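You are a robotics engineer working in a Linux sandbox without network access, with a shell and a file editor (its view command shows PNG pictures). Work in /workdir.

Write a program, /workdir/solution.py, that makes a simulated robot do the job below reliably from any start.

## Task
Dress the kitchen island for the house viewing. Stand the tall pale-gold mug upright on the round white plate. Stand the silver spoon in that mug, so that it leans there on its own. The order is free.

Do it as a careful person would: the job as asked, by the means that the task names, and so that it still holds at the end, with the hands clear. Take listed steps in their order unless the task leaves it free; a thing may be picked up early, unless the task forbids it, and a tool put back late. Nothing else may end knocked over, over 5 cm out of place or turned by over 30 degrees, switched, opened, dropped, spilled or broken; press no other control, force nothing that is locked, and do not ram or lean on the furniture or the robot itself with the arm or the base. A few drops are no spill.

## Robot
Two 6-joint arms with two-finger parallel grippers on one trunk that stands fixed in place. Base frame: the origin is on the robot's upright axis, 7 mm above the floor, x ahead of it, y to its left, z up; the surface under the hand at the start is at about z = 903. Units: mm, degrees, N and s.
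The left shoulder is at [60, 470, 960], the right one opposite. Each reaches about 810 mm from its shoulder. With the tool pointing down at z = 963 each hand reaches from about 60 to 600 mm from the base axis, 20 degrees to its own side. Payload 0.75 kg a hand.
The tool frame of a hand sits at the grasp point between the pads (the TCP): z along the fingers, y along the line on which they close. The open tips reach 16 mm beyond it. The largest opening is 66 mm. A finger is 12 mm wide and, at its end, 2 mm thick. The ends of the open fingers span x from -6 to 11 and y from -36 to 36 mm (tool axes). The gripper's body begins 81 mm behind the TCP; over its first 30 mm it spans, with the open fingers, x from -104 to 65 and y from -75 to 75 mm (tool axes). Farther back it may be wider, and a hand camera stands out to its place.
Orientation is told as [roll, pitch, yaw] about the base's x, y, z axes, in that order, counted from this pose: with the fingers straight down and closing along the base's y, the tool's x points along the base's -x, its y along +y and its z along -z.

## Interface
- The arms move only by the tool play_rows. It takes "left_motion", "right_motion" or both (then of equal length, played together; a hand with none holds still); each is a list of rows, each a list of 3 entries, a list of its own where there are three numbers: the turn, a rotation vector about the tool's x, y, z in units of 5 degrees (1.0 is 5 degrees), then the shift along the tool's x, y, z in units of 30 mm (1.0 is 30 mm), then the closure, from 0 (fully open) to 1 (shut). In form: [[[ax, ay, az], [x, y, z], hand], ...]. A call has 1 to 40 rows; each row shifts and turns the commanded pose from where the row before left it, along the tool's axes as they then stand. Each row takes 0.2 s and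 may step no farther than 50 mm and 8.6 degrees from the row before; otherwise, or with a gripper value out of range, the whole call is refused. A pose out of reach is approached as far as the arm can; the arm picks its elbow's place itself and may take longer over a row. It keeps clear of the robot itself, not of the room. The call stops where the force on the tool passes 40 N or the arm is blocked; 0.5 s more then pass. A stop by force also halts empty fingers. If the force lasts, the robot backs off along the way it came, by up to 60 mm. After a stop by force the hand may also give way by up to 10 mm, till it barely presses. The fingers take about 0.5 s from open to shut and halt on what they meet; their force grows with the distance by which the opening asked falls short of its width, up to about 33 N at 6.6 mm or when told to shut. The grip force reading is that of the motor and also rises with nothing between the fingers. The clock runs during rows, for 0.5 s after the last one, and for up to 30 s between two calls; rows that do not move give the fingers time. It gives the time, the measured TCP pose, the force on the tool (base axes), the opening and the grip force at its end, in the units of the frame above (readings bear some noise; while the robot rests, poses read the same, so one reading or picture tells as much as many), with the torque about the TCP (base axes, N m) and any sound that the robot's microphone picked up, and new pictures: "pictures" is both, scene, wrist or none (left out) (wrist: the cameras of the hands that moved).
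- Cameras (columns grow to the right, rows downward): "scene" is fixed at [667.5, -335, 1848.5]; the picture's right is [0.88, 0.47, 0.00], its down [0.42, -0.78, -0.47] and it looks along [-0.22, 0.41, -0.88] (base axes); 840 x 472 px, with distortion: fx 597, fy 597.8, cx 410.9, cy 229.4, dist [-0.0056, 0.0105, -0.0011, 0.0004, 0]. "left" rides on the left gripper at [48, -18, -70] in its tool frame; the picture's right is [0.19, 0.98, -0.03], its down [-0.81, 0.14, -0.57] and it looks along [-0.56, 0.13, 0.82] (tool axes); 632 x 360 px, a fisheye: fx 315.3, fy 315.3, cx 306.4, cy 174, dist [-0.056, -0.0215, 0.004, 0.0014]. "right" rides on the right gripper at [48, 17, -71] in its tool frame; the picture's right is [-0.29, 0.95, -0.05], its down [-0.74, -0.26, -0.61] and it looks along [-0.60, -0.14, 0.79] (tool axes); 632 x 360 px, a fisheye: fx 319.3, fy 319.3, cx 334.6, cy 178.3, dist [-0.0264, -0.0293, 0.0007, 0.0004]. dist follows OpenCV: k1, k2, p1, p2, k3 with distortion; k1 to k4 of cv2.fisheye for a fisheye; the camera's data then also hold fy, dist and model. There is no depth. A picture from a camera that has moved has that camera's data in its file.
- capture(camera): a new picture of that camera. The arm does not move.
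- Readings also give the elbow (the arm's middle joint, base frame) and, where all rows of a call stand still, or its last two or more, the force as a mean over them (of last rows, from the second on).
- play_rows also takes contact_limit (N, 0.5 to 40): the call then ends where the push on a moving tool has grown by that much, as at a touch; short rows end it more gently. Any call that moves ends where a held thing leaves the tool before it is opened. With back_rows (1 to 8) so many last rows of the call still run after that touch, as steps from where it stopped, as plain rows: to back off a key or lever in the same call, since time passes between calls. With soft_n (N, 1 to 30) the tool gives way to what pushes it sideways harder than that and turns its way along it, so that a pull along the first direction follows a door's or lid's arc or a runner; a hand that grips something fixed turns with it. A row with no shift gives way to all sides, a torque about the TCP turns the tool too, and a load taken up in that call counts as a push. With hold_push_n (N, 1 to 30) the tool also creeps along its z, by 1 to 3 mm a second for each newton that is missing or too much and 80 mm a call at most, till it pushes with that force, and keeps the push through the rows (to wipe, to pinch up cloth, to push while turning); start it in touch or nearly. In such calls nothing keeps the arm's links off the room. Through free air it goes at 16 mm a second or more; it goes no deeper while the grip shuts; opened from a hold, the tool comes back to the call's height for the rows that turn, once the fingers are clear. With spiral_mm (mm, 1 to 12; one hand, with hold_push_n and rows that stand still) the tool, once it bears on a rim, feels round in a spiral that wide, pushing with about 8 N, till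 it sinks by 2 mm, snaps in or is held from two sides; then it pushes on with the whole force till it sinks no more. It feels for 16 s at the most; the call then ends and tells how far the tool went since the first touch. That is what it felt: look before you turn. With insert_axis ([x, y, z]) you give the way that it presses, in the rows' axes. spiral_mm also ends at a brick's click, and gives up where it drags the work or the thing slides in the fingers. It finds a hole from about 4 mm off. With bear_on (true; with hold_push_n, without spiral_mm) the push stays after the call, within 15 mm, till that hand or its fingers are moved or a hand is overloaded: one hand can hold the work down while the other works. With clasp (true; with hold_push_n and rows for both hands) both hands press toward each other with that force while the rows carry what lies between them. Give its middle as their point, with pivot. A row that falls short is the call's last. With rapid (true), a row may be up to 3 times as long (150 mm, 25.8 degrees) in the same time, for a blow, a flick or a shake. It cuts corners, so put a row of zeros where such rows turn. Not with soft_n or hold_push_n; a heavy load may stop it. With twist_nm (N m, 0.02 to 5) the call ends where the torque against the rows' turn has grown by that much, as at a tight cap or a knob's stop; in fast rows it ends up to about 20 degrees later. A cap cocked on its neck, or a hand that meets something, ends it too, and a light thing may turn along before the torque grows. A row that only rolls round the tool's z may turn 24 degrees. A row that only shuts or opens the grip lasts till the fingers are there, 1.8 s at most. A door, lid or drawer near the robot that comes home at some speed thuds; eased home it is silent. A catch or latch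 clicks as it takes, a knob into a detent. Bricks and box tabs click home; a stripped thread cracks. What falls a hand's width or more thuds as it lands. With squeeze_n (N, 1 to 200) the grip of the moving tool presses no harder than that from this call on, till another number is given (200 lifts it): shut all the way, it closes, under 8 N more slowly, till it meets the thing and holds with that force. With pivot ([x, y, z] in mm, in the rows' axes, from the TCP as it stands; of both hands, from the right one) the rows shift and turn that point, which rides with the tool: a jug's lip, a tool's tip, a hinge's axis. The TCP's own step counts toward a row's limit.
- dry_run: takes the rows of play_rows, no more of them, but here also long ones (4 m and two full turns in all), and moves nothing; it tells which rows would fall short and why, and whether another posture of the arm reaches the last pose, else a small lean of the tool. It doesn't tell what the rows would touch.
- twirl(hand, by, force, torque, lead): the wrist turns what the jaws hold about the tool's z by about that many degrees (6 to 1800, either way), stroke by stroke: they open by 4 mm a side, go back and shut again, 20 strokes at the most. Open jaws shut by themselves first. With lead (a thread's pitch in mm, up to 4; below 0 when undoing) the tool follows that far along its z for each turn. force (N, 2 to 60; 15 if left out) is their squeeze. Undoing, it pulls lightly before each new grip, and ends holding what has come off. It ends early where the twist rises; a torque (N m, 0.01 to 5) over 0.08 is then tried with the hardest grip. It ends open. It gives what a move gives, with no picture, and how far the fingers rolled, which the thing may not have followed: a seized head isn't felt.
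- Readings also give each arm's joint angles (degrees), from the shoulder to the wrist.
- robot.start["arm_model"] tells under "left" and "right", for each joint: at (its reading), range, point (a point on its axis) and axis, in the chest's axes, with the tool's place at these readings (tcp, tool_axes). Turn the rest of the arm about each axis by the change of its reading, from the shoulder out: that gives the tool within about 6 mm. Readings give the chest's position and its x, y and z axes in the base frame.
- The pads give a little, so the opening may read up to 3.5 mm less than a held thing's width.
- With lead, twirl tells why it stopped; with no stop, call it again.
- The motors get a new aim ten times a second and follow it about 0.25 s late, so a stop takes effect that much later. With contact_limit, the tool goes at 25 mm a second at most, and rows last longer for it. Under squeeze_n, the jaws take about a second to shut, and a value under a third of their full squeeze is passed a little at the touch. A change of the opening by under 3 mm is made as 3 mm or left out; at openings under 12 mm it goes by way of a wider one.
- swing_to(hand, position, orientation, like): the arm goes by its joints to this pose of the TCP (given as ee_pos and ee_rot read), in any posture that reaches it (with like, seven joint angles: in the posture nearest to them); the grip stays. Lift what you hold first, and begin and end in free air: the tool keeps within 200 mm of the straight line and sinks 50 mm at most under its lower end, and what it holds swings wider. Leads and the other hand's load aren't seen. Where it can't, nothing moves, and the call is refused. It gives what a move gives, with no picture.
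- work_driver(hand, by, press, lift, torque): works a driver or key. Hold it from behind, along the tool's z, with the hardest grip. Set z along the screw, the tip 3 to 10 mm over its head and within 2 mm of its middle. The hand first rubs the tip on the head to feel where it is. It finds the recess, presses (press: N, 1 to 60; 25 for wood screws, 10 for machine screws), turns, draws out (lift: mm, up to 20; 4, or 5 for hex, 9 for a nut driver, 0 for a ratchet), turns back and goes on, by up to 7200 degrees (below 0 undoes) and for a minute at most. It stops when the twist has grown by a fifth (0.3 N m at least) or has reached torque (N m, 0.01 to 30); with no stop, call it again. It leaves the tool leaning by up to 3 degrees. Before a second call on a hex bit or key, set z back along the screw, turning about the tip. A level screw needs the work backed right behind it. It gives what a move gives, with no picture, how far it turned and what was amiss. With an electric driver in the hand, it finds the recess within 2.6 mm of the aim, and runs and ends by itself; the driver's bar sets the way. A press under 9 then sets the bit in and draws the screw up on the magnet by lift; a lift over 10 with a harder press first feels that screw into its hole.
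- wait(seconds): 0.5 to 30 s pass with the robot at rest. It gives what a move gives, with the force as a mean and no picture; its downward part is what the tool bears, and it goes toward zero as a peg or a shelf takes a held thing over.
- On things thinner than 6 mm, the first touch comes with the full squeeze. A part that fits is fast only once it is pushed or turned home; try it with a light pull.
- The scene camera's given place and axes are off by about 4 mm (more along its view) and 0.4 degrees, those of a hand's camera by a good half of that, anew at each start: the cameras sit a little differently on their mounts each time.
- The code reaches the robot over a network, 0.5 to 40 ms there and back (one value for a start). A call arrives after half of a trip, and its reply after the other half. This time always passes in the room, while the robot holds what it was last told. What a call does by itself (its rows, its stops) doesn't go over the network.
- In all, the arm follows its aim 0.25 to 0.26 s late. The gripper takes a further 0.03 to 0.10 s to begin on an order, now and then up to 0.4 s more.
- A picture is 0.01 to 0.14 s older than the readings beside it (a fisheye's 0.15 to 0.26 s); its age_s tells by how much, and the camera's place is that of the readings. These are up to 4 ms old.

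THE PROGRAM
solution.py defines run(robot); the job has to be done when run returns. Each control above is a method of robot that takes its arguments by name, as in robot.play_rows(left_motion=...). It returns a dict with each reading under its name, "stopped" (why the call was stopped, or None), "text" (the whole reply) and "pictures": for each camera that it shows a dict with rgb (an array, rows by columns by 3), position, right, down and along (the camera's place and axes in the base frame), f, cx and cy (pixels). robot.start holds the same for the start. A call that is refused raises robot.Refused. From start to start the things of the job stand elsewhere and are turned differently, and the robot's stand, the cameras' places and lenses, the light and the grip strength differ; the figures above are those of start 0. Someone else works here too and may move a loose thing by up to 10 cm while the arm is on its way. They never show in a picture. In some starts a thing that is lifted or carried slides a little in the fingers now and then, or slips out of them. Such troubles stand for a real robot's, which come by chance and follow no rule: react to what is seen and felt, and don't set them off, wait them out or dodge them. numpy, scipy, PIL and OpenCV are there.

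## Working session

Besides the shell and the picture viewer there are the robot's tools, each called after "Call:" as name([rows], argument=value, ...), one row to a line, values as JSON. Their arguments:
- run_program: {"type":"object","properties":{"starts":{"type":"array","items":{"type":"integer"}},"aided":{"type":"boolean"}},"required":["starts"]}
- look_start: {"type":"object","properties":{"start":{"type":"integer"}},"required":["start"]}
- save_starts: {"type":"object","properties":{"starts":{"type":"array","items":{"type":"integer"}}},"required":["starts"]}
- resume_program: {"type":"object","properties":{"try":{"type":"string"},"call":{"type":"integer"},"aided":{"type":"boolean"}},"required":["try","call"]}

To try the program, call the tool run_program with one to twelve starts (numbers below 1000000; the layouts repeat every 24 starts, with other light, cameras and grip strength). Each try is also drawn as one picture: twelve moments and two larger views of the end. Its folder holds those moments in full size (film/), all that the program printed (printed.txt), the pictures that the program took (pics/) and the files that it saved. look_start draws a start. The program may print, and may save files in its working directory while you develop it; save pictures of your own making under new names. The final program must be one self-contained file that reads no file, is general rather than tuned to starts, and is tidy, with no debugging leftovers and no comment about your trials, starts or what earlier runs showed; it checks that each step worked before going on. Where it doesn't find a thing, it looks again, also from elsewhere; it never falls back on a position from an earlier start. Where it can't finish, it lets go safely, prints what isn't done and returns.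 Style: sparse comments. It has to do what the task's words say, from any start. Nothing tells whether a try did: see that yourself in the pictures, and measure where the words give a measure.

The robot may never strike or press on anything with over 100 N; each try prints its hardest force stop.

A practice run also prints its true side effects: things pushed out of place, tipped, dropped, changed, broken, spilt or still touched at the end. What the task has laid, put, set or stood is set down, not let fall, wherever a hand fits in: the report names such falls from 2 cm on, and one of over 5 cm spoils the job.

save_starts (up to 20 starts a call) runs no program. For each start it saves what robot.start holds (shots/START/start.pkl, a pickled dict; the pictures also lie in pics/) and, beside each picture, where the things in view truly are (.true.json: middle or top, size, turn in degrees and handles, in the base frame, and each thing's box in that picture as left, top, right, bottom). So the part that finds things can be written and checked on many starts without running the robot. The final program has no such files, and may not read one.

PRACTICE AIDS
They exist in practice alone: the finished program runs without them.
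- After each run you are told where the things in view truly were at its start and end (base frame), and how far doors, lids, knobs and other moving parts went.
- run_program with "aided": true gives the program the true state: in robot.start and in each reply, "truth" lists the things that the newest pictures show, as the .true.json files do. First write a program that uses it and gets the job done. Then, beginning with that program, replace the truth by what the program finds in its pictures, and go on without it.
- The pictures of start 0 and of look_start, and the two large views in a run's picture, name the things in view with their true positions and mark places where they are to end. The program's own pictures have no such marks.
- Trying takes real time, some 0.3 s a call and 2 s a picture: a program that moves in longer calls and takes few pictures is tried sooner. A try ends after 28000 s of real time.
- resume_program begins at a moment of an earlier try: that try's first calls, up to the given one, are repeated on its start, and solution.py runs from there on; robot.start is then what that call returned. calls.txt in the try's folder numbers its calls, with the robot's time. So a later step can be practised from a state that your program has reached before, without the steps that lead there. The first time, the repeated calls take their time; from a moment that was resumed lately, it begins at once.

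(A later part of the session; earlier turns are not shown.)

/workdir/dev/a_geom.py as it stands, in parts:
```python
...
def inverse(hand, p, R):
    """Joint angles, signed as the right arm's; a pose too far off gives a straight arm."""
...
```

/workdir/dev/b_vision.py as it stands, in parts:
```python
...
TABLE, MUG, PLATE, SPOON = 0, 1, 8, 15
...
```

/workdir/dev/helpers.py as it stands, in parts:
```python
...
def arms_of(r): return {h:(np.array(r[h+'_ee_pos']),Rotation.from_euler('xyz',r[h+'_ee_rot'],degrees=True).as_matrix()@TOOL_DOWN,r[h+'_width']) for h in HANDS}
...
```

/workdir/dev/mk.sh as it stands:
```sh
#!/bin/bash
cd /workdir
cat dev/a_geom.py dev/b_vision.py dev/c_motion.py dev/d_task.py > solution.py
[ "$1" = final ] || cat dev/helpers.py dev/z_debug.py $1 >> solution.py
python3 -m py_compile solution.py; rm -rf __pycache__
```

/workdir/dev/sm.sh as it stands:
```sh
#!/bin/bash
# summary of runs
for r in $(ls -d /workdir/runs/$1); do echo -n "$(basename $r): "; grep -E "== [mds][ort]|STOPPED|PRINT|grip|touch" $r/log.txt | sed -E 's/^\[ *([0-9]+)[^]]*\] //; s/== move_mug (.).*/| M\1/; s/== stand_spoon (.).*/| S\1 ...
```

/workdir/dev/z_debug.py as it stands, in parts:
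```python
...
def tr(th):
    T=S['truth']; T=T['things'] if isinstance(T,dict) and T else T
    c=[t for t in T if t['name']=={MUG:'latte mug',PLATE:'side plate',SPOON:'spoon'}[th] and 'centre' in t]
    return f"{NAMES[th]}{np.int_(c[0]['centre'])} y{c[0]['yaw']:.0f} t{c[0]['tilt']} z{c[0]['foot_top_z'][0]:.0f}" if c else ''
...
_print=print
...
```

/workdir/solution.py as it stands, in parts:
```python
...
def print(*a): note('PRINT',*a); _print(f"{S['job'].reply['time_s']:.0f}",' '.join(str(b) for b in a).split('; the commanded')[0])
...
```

```bash
cd /workdir; dev/sm.sh '060*'; grep "held mug" runs/060*/log.txt | sed -E 's/runs.060_(start[0-9]*).*held mug (\[[^]]*\]).*err(.*)/\1 \2 \3/' | sed -E 's/ +/ /g; s/([0-9])\.[0-9]?/\1/g' | cut -c1-90
```

```text
060_start11: | Ml t0 w9.6 h-10 t0 | Mr t85 <the mug moved> | Ml t85 w6.1 h-1 t0 | Ml t0 w9.3 h-9 t0 | Mr t0 w9.3 h-0 t0 | Sr h1 w9.3 t0 <Done.> 
060_start13: | Ml t0 w10.5 h-2 t0 | Sl h1 w10.0 t1 <Done.> 
060_start138: | Ml t0 w9.2 h0 t0 | Mr t0 w8.8 h-3 t0 | Sr h6 w8.4 t1 <Done.> 
060_start18: | Ml t0 w8.8 h3 t0 | Mr t85 <the mug moved> | Ml t85 w5.6 h7 t0 | Ml t0 w9.1 h-0 t0 | Mr t0 w9.1 h-2 t0 | Sr h-1 w8.4 t1 <Done.> 
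060_start2: | Ml t1 <the mug moved> | Mr t0 w9.3 h0 t0 | Sr h10 w8.6 t0 <Done.> 
060_start21: | Ml t0 w9.8 h-0 t0 | Mr t0 <the mug moved> | Ml t0 w9.5 h-1 t1 | Mr t0 w9.5 h-1 t0 | Sr h0 w8.8 t1 <Done.> 
start11 [82, 88] [-2 -0 -4 ] slip [-0 -0 10] [ 3 -2 -0]
start11 [23, 73] [0 1 5] slip [ 5 -0 8] [-5 5 -0]
start11 [37, 72] [-3 -0 8] slip [2 1 5] [-5 4 -0]
start11 [80, 78] [-2 -1 2 ] slip [ 1 -1 6] [-1 2 -1]
start11 [82, 89] [-7 0 9] slip [-3 4 -3 ] [-0 -2 -0]
start11 [83, 89] [-6 0 9] slip [-3 4 -2] [-0 -2 -0]
start13 [86] [-5 3 -5] slip [ 5 -4 1] [-2 5 0]
start13 [84] [-5 4 -5] slip [ 4 -4 0] [-2 6 1]
start138 [87, 87] [ 1 2 -0] slip [-1 1 0] [-0 -2 0 ]
start138 [80, 82] [ 1 1 -1] slip [ 8 4 -4] [-13 9 -4 ]
start138 [69, 77] [-0 4 -0] slip [ 4 1 -8] [-13 10 -5]
start18 [73, 82] [1 4 4] slip [-3 -0 -5] [2 7 0]
start18 [86, 86] [1 5 5] slip [-3 -0 -5] [2 7 0]
start18 [82, 89] [0 5 6 ] slip [-3 8 1 ] [ 10 -15 -5]
start18 [78, 86] [1 5 8] slip [-7 7 -0] [ 8 -16 -6]
start18 [83, 85] [-0 5 0 ] slip [-2 0 -0] [ 0 2 -0]
start18 [78, 68] [-2 6 -0] slip [-0 -4 -0] [-1 1 0]
start2 [81, 64] [-8 5 3 ] slip [-1 -1 -0] [ 0 -0 -0 ]
start21 [94, 90] [-1 -4 5] slip [ 0 -1 1] [-1 0 0 ]
start21 [33, 89] [ 1 -0 0] slip [0 3 2 ] [-0 1 1 ]
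start21 [82, 73] [0 0 0 ] slip [ 8 5 -0] [-14 9 -4 ]
start21 [89, 73] [ 0 -0 2] slip [ 9 3 -6] [-14 10 -3]
```

```bash
cd /workdir; dev/mk.sh final; wc -l solution.py; awk 'length>120' solution.py; python3 - <<'EOF'
import ast,re,collections
s=open('solution.py').read(); t=ast.parse(s)
names=collections.Counter(re.findall(r'[A-Za-z_][A-Za-z_0-9]*',s))
for n in ast.walk(t):
    if isinstance(n,(ast.FunctionDef,ast.ClassDef)) and names[n.name]<2: print('unused def',n.name)
    if isinstance(n,ast.Name) and isinstance(n.ctx,ast.Store) and names[n.id]<2: print('unused name',n.id)
    if isinstance(n,ast.alias) and names[n.asname or n.name]<2: print('unused import',n.name)
    if isinstance(n,ast.FunctionDef):
        loads={m.id for m in ast.walk(n) if isinstance(m,ast.Name) and isinstance(m.ctx,ast.Load)}
        st={m.id for m in ast.walk(n) if isinstance(m,ast.Name) and isinstance(m.ctx,ast.Store)}|{a.arg for a in n.args.args}
        u=st-loads-{'_','self'}
        if u: print(n.name,u)
EOF
grep -n "#" solution.py | cut -c1-150; grep -n "open(\|pickle\|truth\|sleep" solution.py
```

```text
1653 solution.py
36:# ---------------------------------------------------------------- geometry
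166:# ------------------------------------------------- shapes, at nominal size
175:# Along the spoon from the middle of its bowl: station, half width, height when lying.
182:# Places in the vector of estimates. A thing has x, y and the five below; a hand, a shift and a turn.
332:# ---------------------------------------------------------------- pictures
713:# ------------------------------------------------------------------ motion
843:                # With the elbow pulling up too, its friction offsets the shoulder's in the force reading.
953:# ---------------------------------------------------------------- planning
954:# A hold is the pose of a hand in a thing's grip frame. Plans are tuples that begin with their leeway.
1279:# --------------------------------------------------------------------- job
1298:    # Looking
1319:            # Likelier a moved thing than a hand so far off, unless it keeps coming up.
1431:        # A handle that slips comes to rest on the sloping finger, which tips the mug away from the hand.
1444:    # The mug
1478:            # Drawing back strains a stretched arm, so a place a little too far out will do.
1513:    # The spoon
1582:    # The whole
```

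Call:
run_program(starts=[140,141,142,143,144,145,146,147,148,149,150,151])

```text
start 140: the program ran to its end; ended at 506 s after 155 calls; force stops 0; side effects: none; picture: runs/061_start140/film.png
truly, at the start (base frame, mm): latte mug middle [495.0, 87.0, 993.0], turned 91.0 degrees; side plate top [679.0, -88.0, 924.0], turned -14.0 degrees; spoon middle [502.0, -300.0, 927.0], turned 91.0 degrees; side plate middle [679.0, -88.0, 928.0], turned -14.0 degrees
truly, at the end (base frame, mm): latte mug middle [657.0, -85.0, 1000.0], turned 143.0 degrees; side plate top [679.0, -88.0, 924.0], turned -14.0 degrees; spoon middle [692.0, -88.0, 1024.0], turned -158.0 degrees; gold mug top [671.0, -95.0, 931.0], turned 143.0 degrees
Done.

start 141: the program ran to its end; ended at 578 s after 195 calls; force stops 0; side effects: none; picture: runs/061_start141/film.png
truly, at the start (base frame, mm): latte mug middle [480.0, 67.0, 978.0], turned 92.0 degrees; side plate top [662.0, -140.0, 910.0], turned -171.0 degrees; spoon middle [494.0, -320.0, 913.0], turned 92.0 degrees; gold mug top [480.0, 50.0, 911.0], turned 92.0 degrees; side plate middle [662.0, -140.0, 914.0], turned -171.0 degrees
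truly, at the end (base frame, mm): latte mug middle [652.0, -128.0, 984.0], turned 98.0 degrees; side plate top [662.0, -140.0, 910.0], turned -171.0 degrees; spoon middle [670.0, -137.0, 1007.0], turned -157.0 degrees; gold mug top [654.0, -145.0, 917.0], turned 98.0 degrees
truly, parts that move: middle island unit drawer slides from 0 (shut) to 475 (open) mm: 0 at the start, 0 to 0 on the way, 0 at the end; far island unit drawer slides from 0 (shut) to 475 (open) mm: 0 at the start, 0 to 0 on the way, 0 at the end; near island unit drawer slides from 0 (shut) to 475 (open) mm: 0 at the start, 0 to 0 on the way, 0 at the end
Setback: the mug is not where it was
Done.

start 142: the program ran to its end; ended at 644 s after 168 calls; force stops 5, the hardest at 46 N; side effects: side plate was pushed out of place; picture: runs/061_start142/film.png
truly, at the start (base frame, mm): latte mug middle [525.0, 250.0, 978.0], turned 94.0 degrees; side plate top [534.0, 78.0, 911.0], turned 3.0 degrees; spoon middle [555.0, -135.0, 914.0], turned 94.0 degrees; gold mug top [527.0, 234.0, 912.0], turned 94.0 degrees; side plate middle [534.0, 78.0, 915.0], turned 3.0 degrees; middle island unit drawer middle [548.0, 60.0, 782.0], slid to 0.0 (shut 0.0, open 475.0)
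truly, at the end (base frame, mm): latte mug middle [511.0, 114.0, 985.0], turned 11.0 degrees; spoon middle [510.0, 126.0, 1008.0], turned -108.0 degrees
truly, parts that move: middle island unit drawer slides from 0 (shut) to 475 (open) mm: 0 at the start, 0 to 0 on the way, 0 at the end; far island unit drawer slides from 0 (shut) to 475 (open) mm: 0 at the start, 0 to 0 on the way, 0 at the end
Setback: the mug is not where it was
Setback: stopped in row 27 (left hand): the held thing left the tool; the commanded pose is now the measured one
Done.

start 143: the program ran to its end; ended at 323 s after 97 calls; force stops 0; side effects: none; picture: runs/061_start143/film.png
truly, at the start (base frame, mm): latte mug middle [539.0, 168.0, 979.0], turned 96.0 degrees; side plate top [578.0, -5.0, 912.0], turned 6.0 degrees; spoon middle [583.0, -216.0, 915.0], turned 96.0 degrees; side plate middle [578.0, -5.0, 915.0], turned 6.0 degrees; near island unit drawer middle [506.0, 530.0, 783.0], slid to 0.0 (shut 0.0, open 475.0); middle island unit drawer middle [568.0, -22.0, 783.0], slid to 0.0 (shut 0.0, open 475.0)
truly, at the end (base frame, mm): latte mug middle [577.0, 10.0, 985.0], turned 90.0 degrees; side plate top [578.0, -5.0, 912.0], turned 6.0 degrees; spoon middle [597.0, -1.0, 1009.0], turned -150.0 degrees; gold mug top [576.0, -7.0, 919.0], turned 90.0 degrees
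truly, parts that move: near island unit drawer slides from 0 (shut) to 475 (open) mm: 0 at the start, 0 to 0 on the way, 0 at the end; middle island unit drawer slides from 0 (shut) to 475 (open) mm: 0 at the start, 0 to 0 on the way, 0 at the end
Done.

start 144: the program ran to its end; ended at 508 s after 143 calls; force stops 0; side effects: none; picture: runs/061_start144/film.png
truly, at the start (base frame, mm): latte mug middle [504.0, 277.0, 981.0], turned 91.0 degrees; side plate top [704.0, 94.0, 909.0], turned -82.0 degrees; spoon middle [507.0, -110.0, 912.0], turned 91.0 degrees; gold mug top [504.0, 260.0, 910.0], turned 91.0 degrees; side plate middle [704.0, 94.0, 913.0], turned -82.0 degrees
truly, at the end (base frame, mm): latte mug middle [696.0, 118.0, 988.0], turned 80.0 degrees; spoon middle [675.0, 85.0, 1011.0], turned 24.0 degrees; gold mug top [693.0, 101.0, 916.0], turned 80.0 degrees
truly, parts that move: middle island unit drawer slides from 0 (shut) to 475 (open) mm: 0 at the start, 0 to 0 on the way, 0 at the end; far island unit drawer slides from 0 (shut) to 475 (open) mm: 0 at the start, 0 to 0 on the way, 0 at the end
Done.

start 145: the program ran to its end; ended at 398 s after 129 calls; force stops 0; side effects: none; picture: runs/061_start145/film.png
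truly, at the start (base frame, mm): latte mug middle [509.0, 205.0, 975.0], turned 92.0 degrees; side plate top [678.0, 77.0, 911.0], turned -95.0 degrees; spoon middle [521.0, -181.0, 913.0], turned 92.0 degrees; gold mug top [509.0, 189.0, 911.0], turned 92.0 degrees
truly, at the end (base frame, mm): latte mug middle [675.0, 97.0, 981.0], turned 84.0 degrees; side plate top [678.0, 77.0, 911.0], turned -95.0 degrees; spoon middle [653.0, 69.0, 1004.0], turned 34.0 degrees; gold mug top [673.0, 81.0, 917.0], turned 84.0 degrees
truly, parts that move: middle island unit drawer slides from 0 (shut) to 475 (open) mm: 0 at the start, 0 to 0 on the way, 0 at the end
Done.

start 146: the program ran to its end; ended at 978 s after 281 calls; force stops 24, the hardest at 40 N; side effects: none; picture: runs/061_start146/film.png
truly, at the start (base frame, mm): latte mug middle [550.0, -1.0, 980.0], turned 90.0 degrees; side plate top [709.0, -213.0, 914.0], turned 72.0 degrees; spoon middle [552.0, -387.0, 916.0], turned 90.0 degrees; gold mug top [550.0, -17.0, 914.0], turned 90.0 degrees; side plate middle [709.0, -213.0, 918.0], turned 72.0 degrees
truly, at the end (base frame, mm): latte mug middle [701.0, -201.0, 987.0], turned 103.0 degrees; side plate top [709.0, -213.0, 914.0], turned 72.0 degrees; spoon middle [724.0, -214.0, 1009.0], turned -159.0 degrees; gold mug top [705.0, -217.0, 921.0], turned 103.0 degrees
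truly, parts that move: near island unit drawer slides from 0 (shut) to 475 (open) mm: 0 at the start, 0 to 0 on the way, 0 at the end; middle island unit drawer slides from 0 (shut) to 475 (open) mm: 0 at the start, 0 to 0 on the way, 0 at the end
Setback: the mug is not where it was
Setback: the mug does not get to its place
Done.

start 147: the program ran to its end; ended at 390 s after 106 calls; force stops 0; side effects: none; picture: runs/061_start147/film.png
truly, at the start (base frame, mm): latte mug middle [469.0, 123.0, 987.0], turned 89.0 degrees; side plate top [543.0, -58.0, 916.0], turned 179.0 degrees; spoon middle [464.0, -265.0, 919.0], turned 89.0 degrees; gold mug top [469.0, 105.0, 917.0], turned 89.0 degrees; side plate middle [543.0, -58.0, 920.0], turned 179.0 degrees
truly, at the end (base frame, mm): latte mug middle [547.0, -40.0, 993.0], turned 71.0 degrees; side plate top [543.0, -58.0, 916.0], turned 179.0 degrees; spoon middle [560.0, -51.0, 1017.0], turned -170.0 degrees; gold mug top [541.0, -57.0, 923.0], turned 71.0 degrees
Setback: the things cannot be brought together
Done.

start 148: the program ran to its end; ended at 479 s after 139 calls; force stops 0; side effects: none; picture: runs/061_start148/film.png
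truly, at the start (base frame, mm): latte mug middle [495.0, 271.0, 989.0], turned 97.0 degrees; side plate top [706.0, 101.0, 922.0], turned -54.0 degrees; spoon middle [539.0, -113.0, 924.0], turned 97.0 degrees; gold mug top [497.0, 254.0, 923.0], turned 97.0 degrees
truly, at the end (base frame, mm): latte mug middle [701.0, 120.0, 995.0], turned 80.0 degrees; side plate top [706.0, 101.0, 922.0], turned -54.0 degrees; spoon middle [718.0, 115.0, 1019.0], turned -159.0 degrees; gold mug top [699.0, 103.0, 929.0], turned 80.0 degrees
truly, parts that move: middle island unit drawer slides from 0 (shut) to 475 (open) mm: 0 at the start, 0 to 0 on the way, 0 at the end
Done.

start 149: the program ran to its end; ended at 612 s after 212 calls; force stops 0; side effects: none; picture: runs/061_start149/film.png
truly, at the start (base frame, mm): latte mug middle [554.0, 163.0, 985.0], turned 85.0 degrees; side plate top [697.0, -96.0, 921.0], turned 162.0 degrees; spoon middle [522.0, -222.0, 923.0], turned 85.0 degrees; gold mug top [553.0, 147.0, 921.0], turned 85.0 degrees; middle island unit drawer middle [546.0, -28.0, 792.0], slid to 0.0 (shut 0.0, open 475.0)
truly, at the end (base frame, mm): latte mug middle [679.0, -80.0, 991.0], turned 138.0 degrees; side plate top [697.0, -96.0, 921.0], turned 162.0 degrees; spoon middle [712.0, -89.0, 1014.0], turned -159.0 degrees; gold mug top [691.0, -91.0, 927.0], turned 138.0 degrees
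truly, parts that move: middle island unit drawer slides from 0 (shut) to 475 (open) mm: 0 at the start, 0 to 0 on the way, 0 at the end; far island unit drawer slides from 0 (shut) to 475 (open) mm: 0 at the start, 0 to 0 on the way, 0 at the end
Setback: the mug is not where it was
Done.

start 150: the program ran to its end; ended at 614 s after 188 calls; force stops 0; side effects: none; picture: runs/061_start150/film.png
truly, at the start (base frame, mm): latte mug middle [500.0, 260.0, 981.0], turned 91.0 degrees; side plate top [651.0, 78.0, 915.0], turned 179.0 degrees; spoon middle [510.0, -126.0, 918.0], turned 91.0 degrees; gold mug top [501.0, 244.0, 916.0], turned 91.0 degrees; side plate middle [651.0, 78.0, 918.0], turned 179.0 degrees
truly, at the end (base frame, mm): latte mug middle [634.0, 69.0, 987.0], turned -153.0 degrees; side plate top [651.0, 78.0, 915.0], turned 179.0 degrees; spoon middle [637.0, 58.0, 1009.0], turned 57.0 degrees; gold mug top [649.0, 77.0, 922.0], turned -153.0 degrees
truly, parts that move: middle island unit drawer slides from 0 (shut) to 475 (open) mm: 0 at the start, 0 to 0 on the way, 0 at the end
Setback: the mug is not where it was
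Done.

start 151: the program ran to its end; ended at 433 s after 133 calls; force stops 0; side effects: none; picture: runs/061_start151/film.png
truly, at the start (base frame, mm): latte mug middle [490.0, 200.0, 986.0], turned 93.0 degrees; side plate top [660.0, 70.0, 914.0], turned 95.0 degrees; spoon middle [513.0, -187.0, 916.0], turned 93.0 degrees
truly, at the end (base frame, mm): latte mug middle [664.0, 90.0, 993.0], turned 85.0 degrees; side plate top [660.0, 70.0, 914.0], turned 95.0 degrees; spoon middle [641.0, 60.0, 1017.0], turned 44.0 degrees; gold mug top [662.0, 73.0, 921.0], turned 85.0 degrees
truly, parts that move: middle island unit drawer slides from 0 (shut) to 475 (open) mm: 0 at the start, 0 to 0 on the way, 0 at the end
Done.
```

```bash
cd /workdir; cp solution.py old/final_v30.py; cut -c1-150 runs/061_start142/calls.txt | head -100 | awk '{printf "%s; ", $0} NR%3==0{print ""}'; ls runs/061_start142/pics | grep png | tr '\n' ' '
```

```text
1 0.0 s capture; 2 0.3 s capture; 3 6.9 s play_rows; 
4 15.5 s play_rows; 5 24.1 s play_rows; 6 32.5 s play_rows; 
7 41.1 s play_rows; 8 43.0 s play_rows; 9 43.0 s capture; 
10 58.7 s play_rows; 11 58.7 s capture; 12 70.8 s play_rows; 
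13 70.8 s capture; 14 73.4 s play_rows; 15 73.4 s capture; 
16 75.2 s play_rows; 17 76.1 s play_rows; 18 78.0 s play_rows; 
19 82.1 s play_rows; 20 90.7 s play_rows; 21 91.8 s play_rows; 
22 91.8 s capture; 23 105.7 s play_rows; 24 106.6 s play_rows; 
25 106.6 s capture; 26 109.2 s play_rows; 27 109.2 s capture; 
28 111.1 s play_rows; 29 111.1 s capture; 30 113.1 s play_rows; 
31 115.0 s play_rows; 32 115.0 s capture; 33 117.3 s play_rows; 
34 119.0 s play_rows; 35 121.9 s play_rows; 36 125.8 s play_rows; 
37 130.2 s play_rows; 38 134.5 s play_rows; 39 135.6 s play_rows; 
40 139.9 s play_rows; 41 141.3 s play_rows; 42 145.6 s play_rows; 
43 154.2 s play_rows; 44 156.1 s play_rows; 45 156.2 s capture; 
46 156.2 s capture; 47 166.0 s play_rows; 48 174.6 s play_rows; 
49 181.3 s play_rows; 50 189.8 s play_rows; 51 196.9 s play_rows; 
52 201.1 s play_rows; 53 208.1 s play_rows; 54 214.1 s play_rows; 
55 215.8 s play_rows; 56 217.7 s play_rows; 57 219.6 s play_rows; 
58 220.9 s play_rows; 59 227.1 s play_rows; 60 235.4 s play_rows; 
61 243.1 s play_rows; 62 250.8 s play_rows; 63 252.8 s play_rows; 
64 256.3 s play_rows; 65 260.9 s play_rows; 66 269.4 s play_rows; 
67 277.9 s play_rows; 68 286.4 s play_rows; 69 295.2 s play_rows; 
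70 297.5 s play_rows; 71 297.5 s capture; 72 310.9 s play_rows; 
73 311.0 s capture; 74 313.4 s play_rows; 75 314.5 s play_rows; 
76 315.4 s play_rows; 77 315.4 s capture; 78 317.3 s play_rows; 
79 317.3 s capture; 80 319.2 s play_rows; 81 321.1 s play_rows; 
82 321.1 s capture; 83 323.4 s play_rows; 84 325.1 s play_rows; 
85 328.1 s play_rows; 86 331.4 s play_rows; 87 334.7 s play_rows; 
88 338.0 s play_rows; 89 341.3 s play_rows; 90 344.9 s play_rows; 
91 353.5 s play_rows; 92 355.6 s play_rows; 93 355.6 s capture; 
94 355.7 s capture; 95 360.9 s play_rows; 96 364.6 s play_rows; 
97 371.7 s play_rows; 98 371.7 s capture; 99 371.8 s capture; 
100 377.8 s play_rows; 000_left.png 000_right.png 000_scene.png 001_left.png 002_right.png 014_scene.png 017_left.png 020_left.png 022_left.png 032_scene.png 036_left.png 038_left.png 040_left.png 044_left.png 062_scene.png 063_right.png 097_scene.png 099_left.png 104_left.png 106_left.png 109_left.png 122_scene.png 123_right.png 127_scene.png 128_right.png 149_scene.png 151_left.png 157_right.png 163_right.png 169_right.png 184_scene.png 185_left.png 187_scene.png 188_left.png 193_scene.png 194_left.png 202_scene.png 204_left.png 
```

View /workdir/runs/061_start142/film.png

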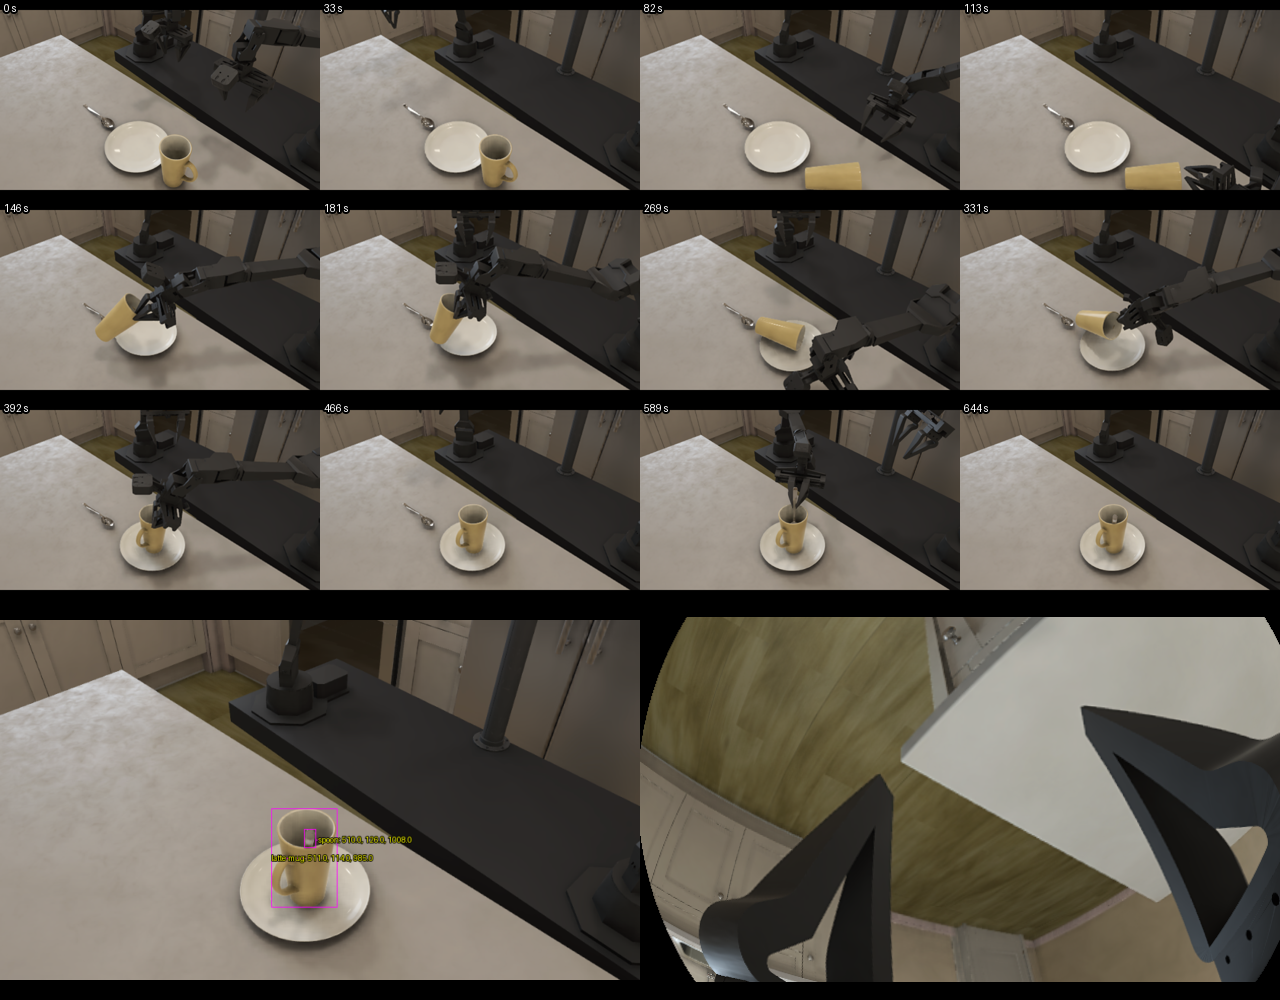

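```bash
cd /workdir/runs/061_start142; ls film; python3 - <<'EOF'
import cv2,glob,numpy as np
F=sorted(glob.glob('film/*.png'))
ims=[cv2.imread(f) for f in ['pics/044_left.png','pics/062_scene.png','pics/063_right.png',F[5],F[6],'pics/097_scene.png']]
ims=[cv2.resize(i,(640,360)) for i in ims]
cv2.imwrite('/tmp/o.png',np.vstack([np.hstack(ims[i:i+2]) for i in (0,2,4)]))
EOF
```

```text
00_0s.png
01_33s.png
02_82s.png
03_113s.png
04_146s.png
05_181s.png
06_269s.png
07_331s.png
08_392s.png
09_466s.png
10_589s.png
11_644s.png
```

View /tmp/o.png

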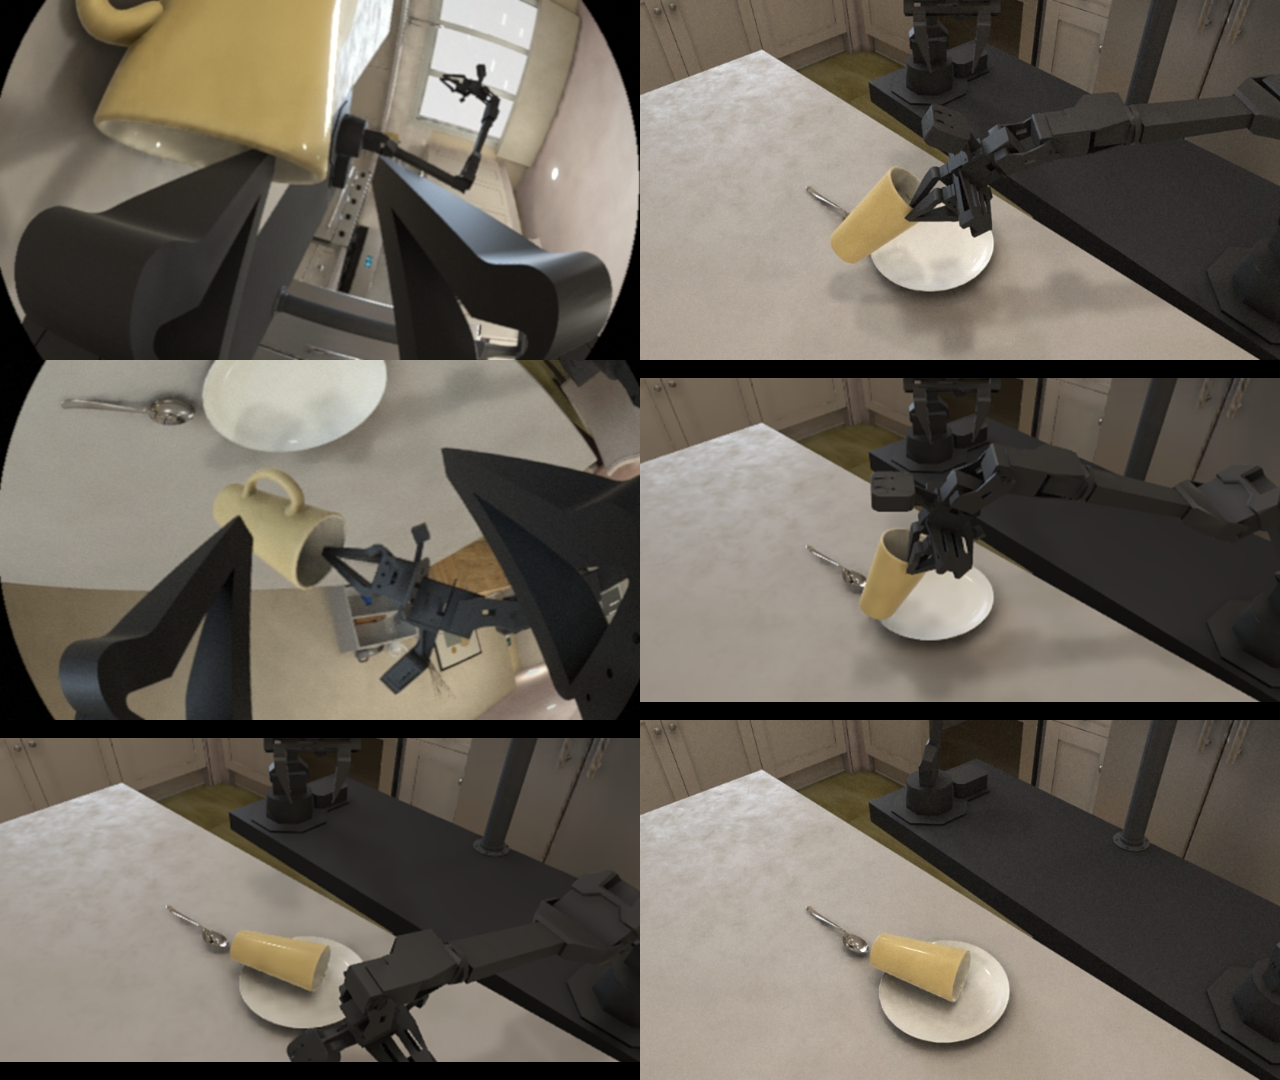

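```bash
cd /workdir; cat > dev/x12.py <<'EOF'

def run(robot):
    r=robot.start; c=robot.capture(camera='scene'); S['truth']=c['truth']
    _print(r['time_s'],r['stopped'],tr(MUG),tr(PLATE),tr(SPOON))
    for h,(p,R,w) in arms_of(r).items(): _print(h,p,R[:,2],w,np.int_(inverse(h,p,R)),r[h+'_wrist_force'])
EOF
dev/mk.sh dev/x12.py
```

```text
(no output)
```

Call:
resume_program(try="061_start142", call=58, aided=true)

```text
start 142: the program ran to its end; ended at 221 s after 1 calls; force stops 2, the hardest at 46 N; side effects: gold mug tipped; side plate was pushed out of place; gold mug is still touched; picture: runs/062_start142/film.png
truly, at the start (base frame, mm): latte mug middle [525.0, 250.0, 978.0], turned 94.0 degrees; side plate top [534.0, 78.0, 911.0], turned 3.0 degrees; spoon middle [555.0, -135.0, 914.0], turned 94.0 degrees; gold mug top [527.0, 234.0, 912.0], turned 94.0 degrees; side plate middle [534.0, 78.0, 915.0], turned 3.0 degrees; middle island unit drawer middle [548.0, 60.0, 782.0], slid to 0.0 (shut 0.0, open 475.0)
truly, at the end (base frame, mm): latte mug middle [479.0, 49.0, 942.0], turned -170.0 degrees; side plate top [483.0, 70.0, 911.0], turned -108.0 degrees; spoon middle [552.0, -140.0, 914.0], turned 94.0 degrees; gold mug top [507.0, -14.0, 948.0], turned -170.0 degrees; side plate middle [483.0, 70.0, 915.0], turned -108.0 degrees
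truly, parts that move: middle island unit drawer slides from 0 (shut) to 475 (open) mm: 0 at the start, 0 to 0 on the way, 0 at the end; far island unit drawer slides from 0 (shut) to 475 (open) mm: 0 at the start, 0 to 0 on the way, 0 at the end
220.9 None mug[479  49 942] y-170 t88 z877 plate[483  70 915] y-108 t0 z905 spoon[ 552 -140  914] y94 t14 z900
left [502.1 158.5 978.5] [-0.1 -0.1 -1. ] 30.8 [-32  46  33  -6 103  -1] [7.7, -3.6, 9.4]
right [ 345.5  -50.7 1168. ] [ 0.3  0.4 -0.9] 65.9 [57 11 59 -4 77  7] [0.2, 0.5, 2.1]
```

View /workdir/runs/061_start146/film.png

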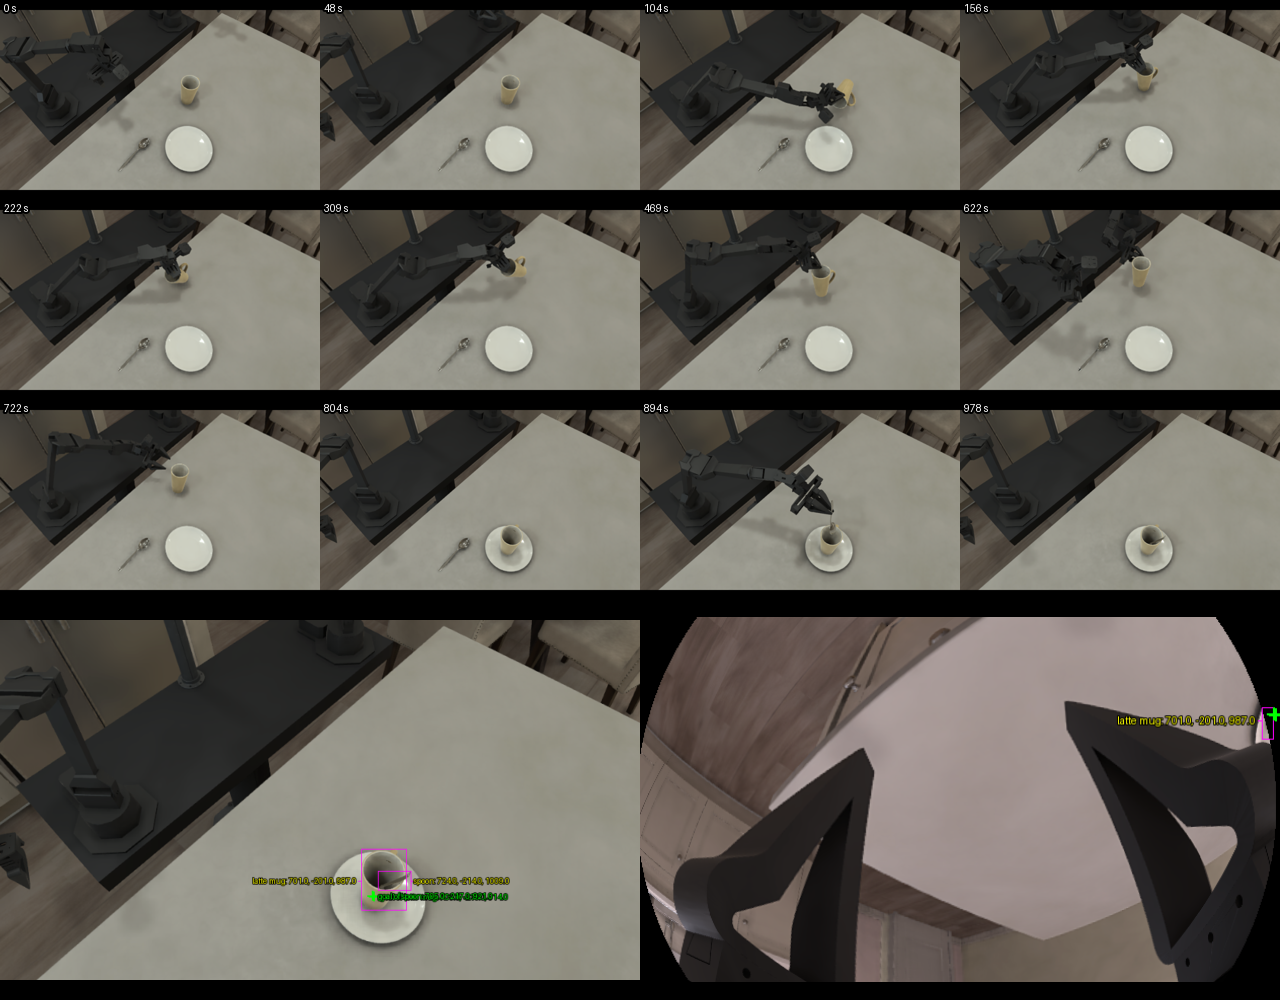

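```bash
cd /workdir/runs; for r in 146 147; do ls 061_start$r/pics | grep png | sed 's/.png//' | tr '\n' ' '; echo; grep capture 061_start$r/calls.txt | awk '{printf "%s:%d ", $1,$2}'; echo; done
```

```text
000_left 000_right 000_scene 001_left 002_right 006_scene 009_right 012_right 018_left 021_left 030_scene 033_right 035_right 037_right 041_right 053_scene 054_left 062_scene 063_left 077_scene 078_left 085_scene 086_left 133_scene 135_right 138_right 140_right 147_right 158_scene 159_left 176_scene 180_right 185_right 190_left 192_left 194_left 197_left 207_scene 208_right 226_scene 228_left 231_right 233_right 237_right 239_right 242_right 253_scene 254_left 274_scene 277_right 279_right 282_right 284_right 298_scene 301_scene 304_scene 309_scene 317_scene 320_right 
1:0 2:0 5:11 7:20 9:29 13:50 15:53 22:72 24:83 26:86 28:88 31:93 39:126 40:126 46:155 47:155 57:207 58:207 63:236 64:236 102:421 104:432 107:436 109:438 115:445 125:477 126:477 142:523 146:547 150:572 154:591 156:593 158:595 161:599 170:630 171:630 188:684 190:692 193:709 195:719 198:722 200:724 203:728 214:758 215:758 234:803 237:813 239:826 242:837 244:843 257:871 260:886 263:894 268:909 276:953 279:963 
000_left 000_right 000_scene 001_left 002_right 006_scene 009_left 012_left 015_scene 018_left 023_right 029_left 031_left 034_left 037_left 050_scene 051_right 071_scene 076_right 082_right 084_right 088_right 090_right 106_scene 107_left 109_scene 110_left 115_scene 116_left 124_scene 129_right 
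1:0 2:0 5:9 7:18 9:26 11:45 13:53 16:72 20:91 22:93 24:95 27:99 36:131 37:131 53:180 57:199 61:226 63:232 66:248 68:251 82:280 83:280 85:289 86:289 91:302 92:302 99:341 103:360 
```

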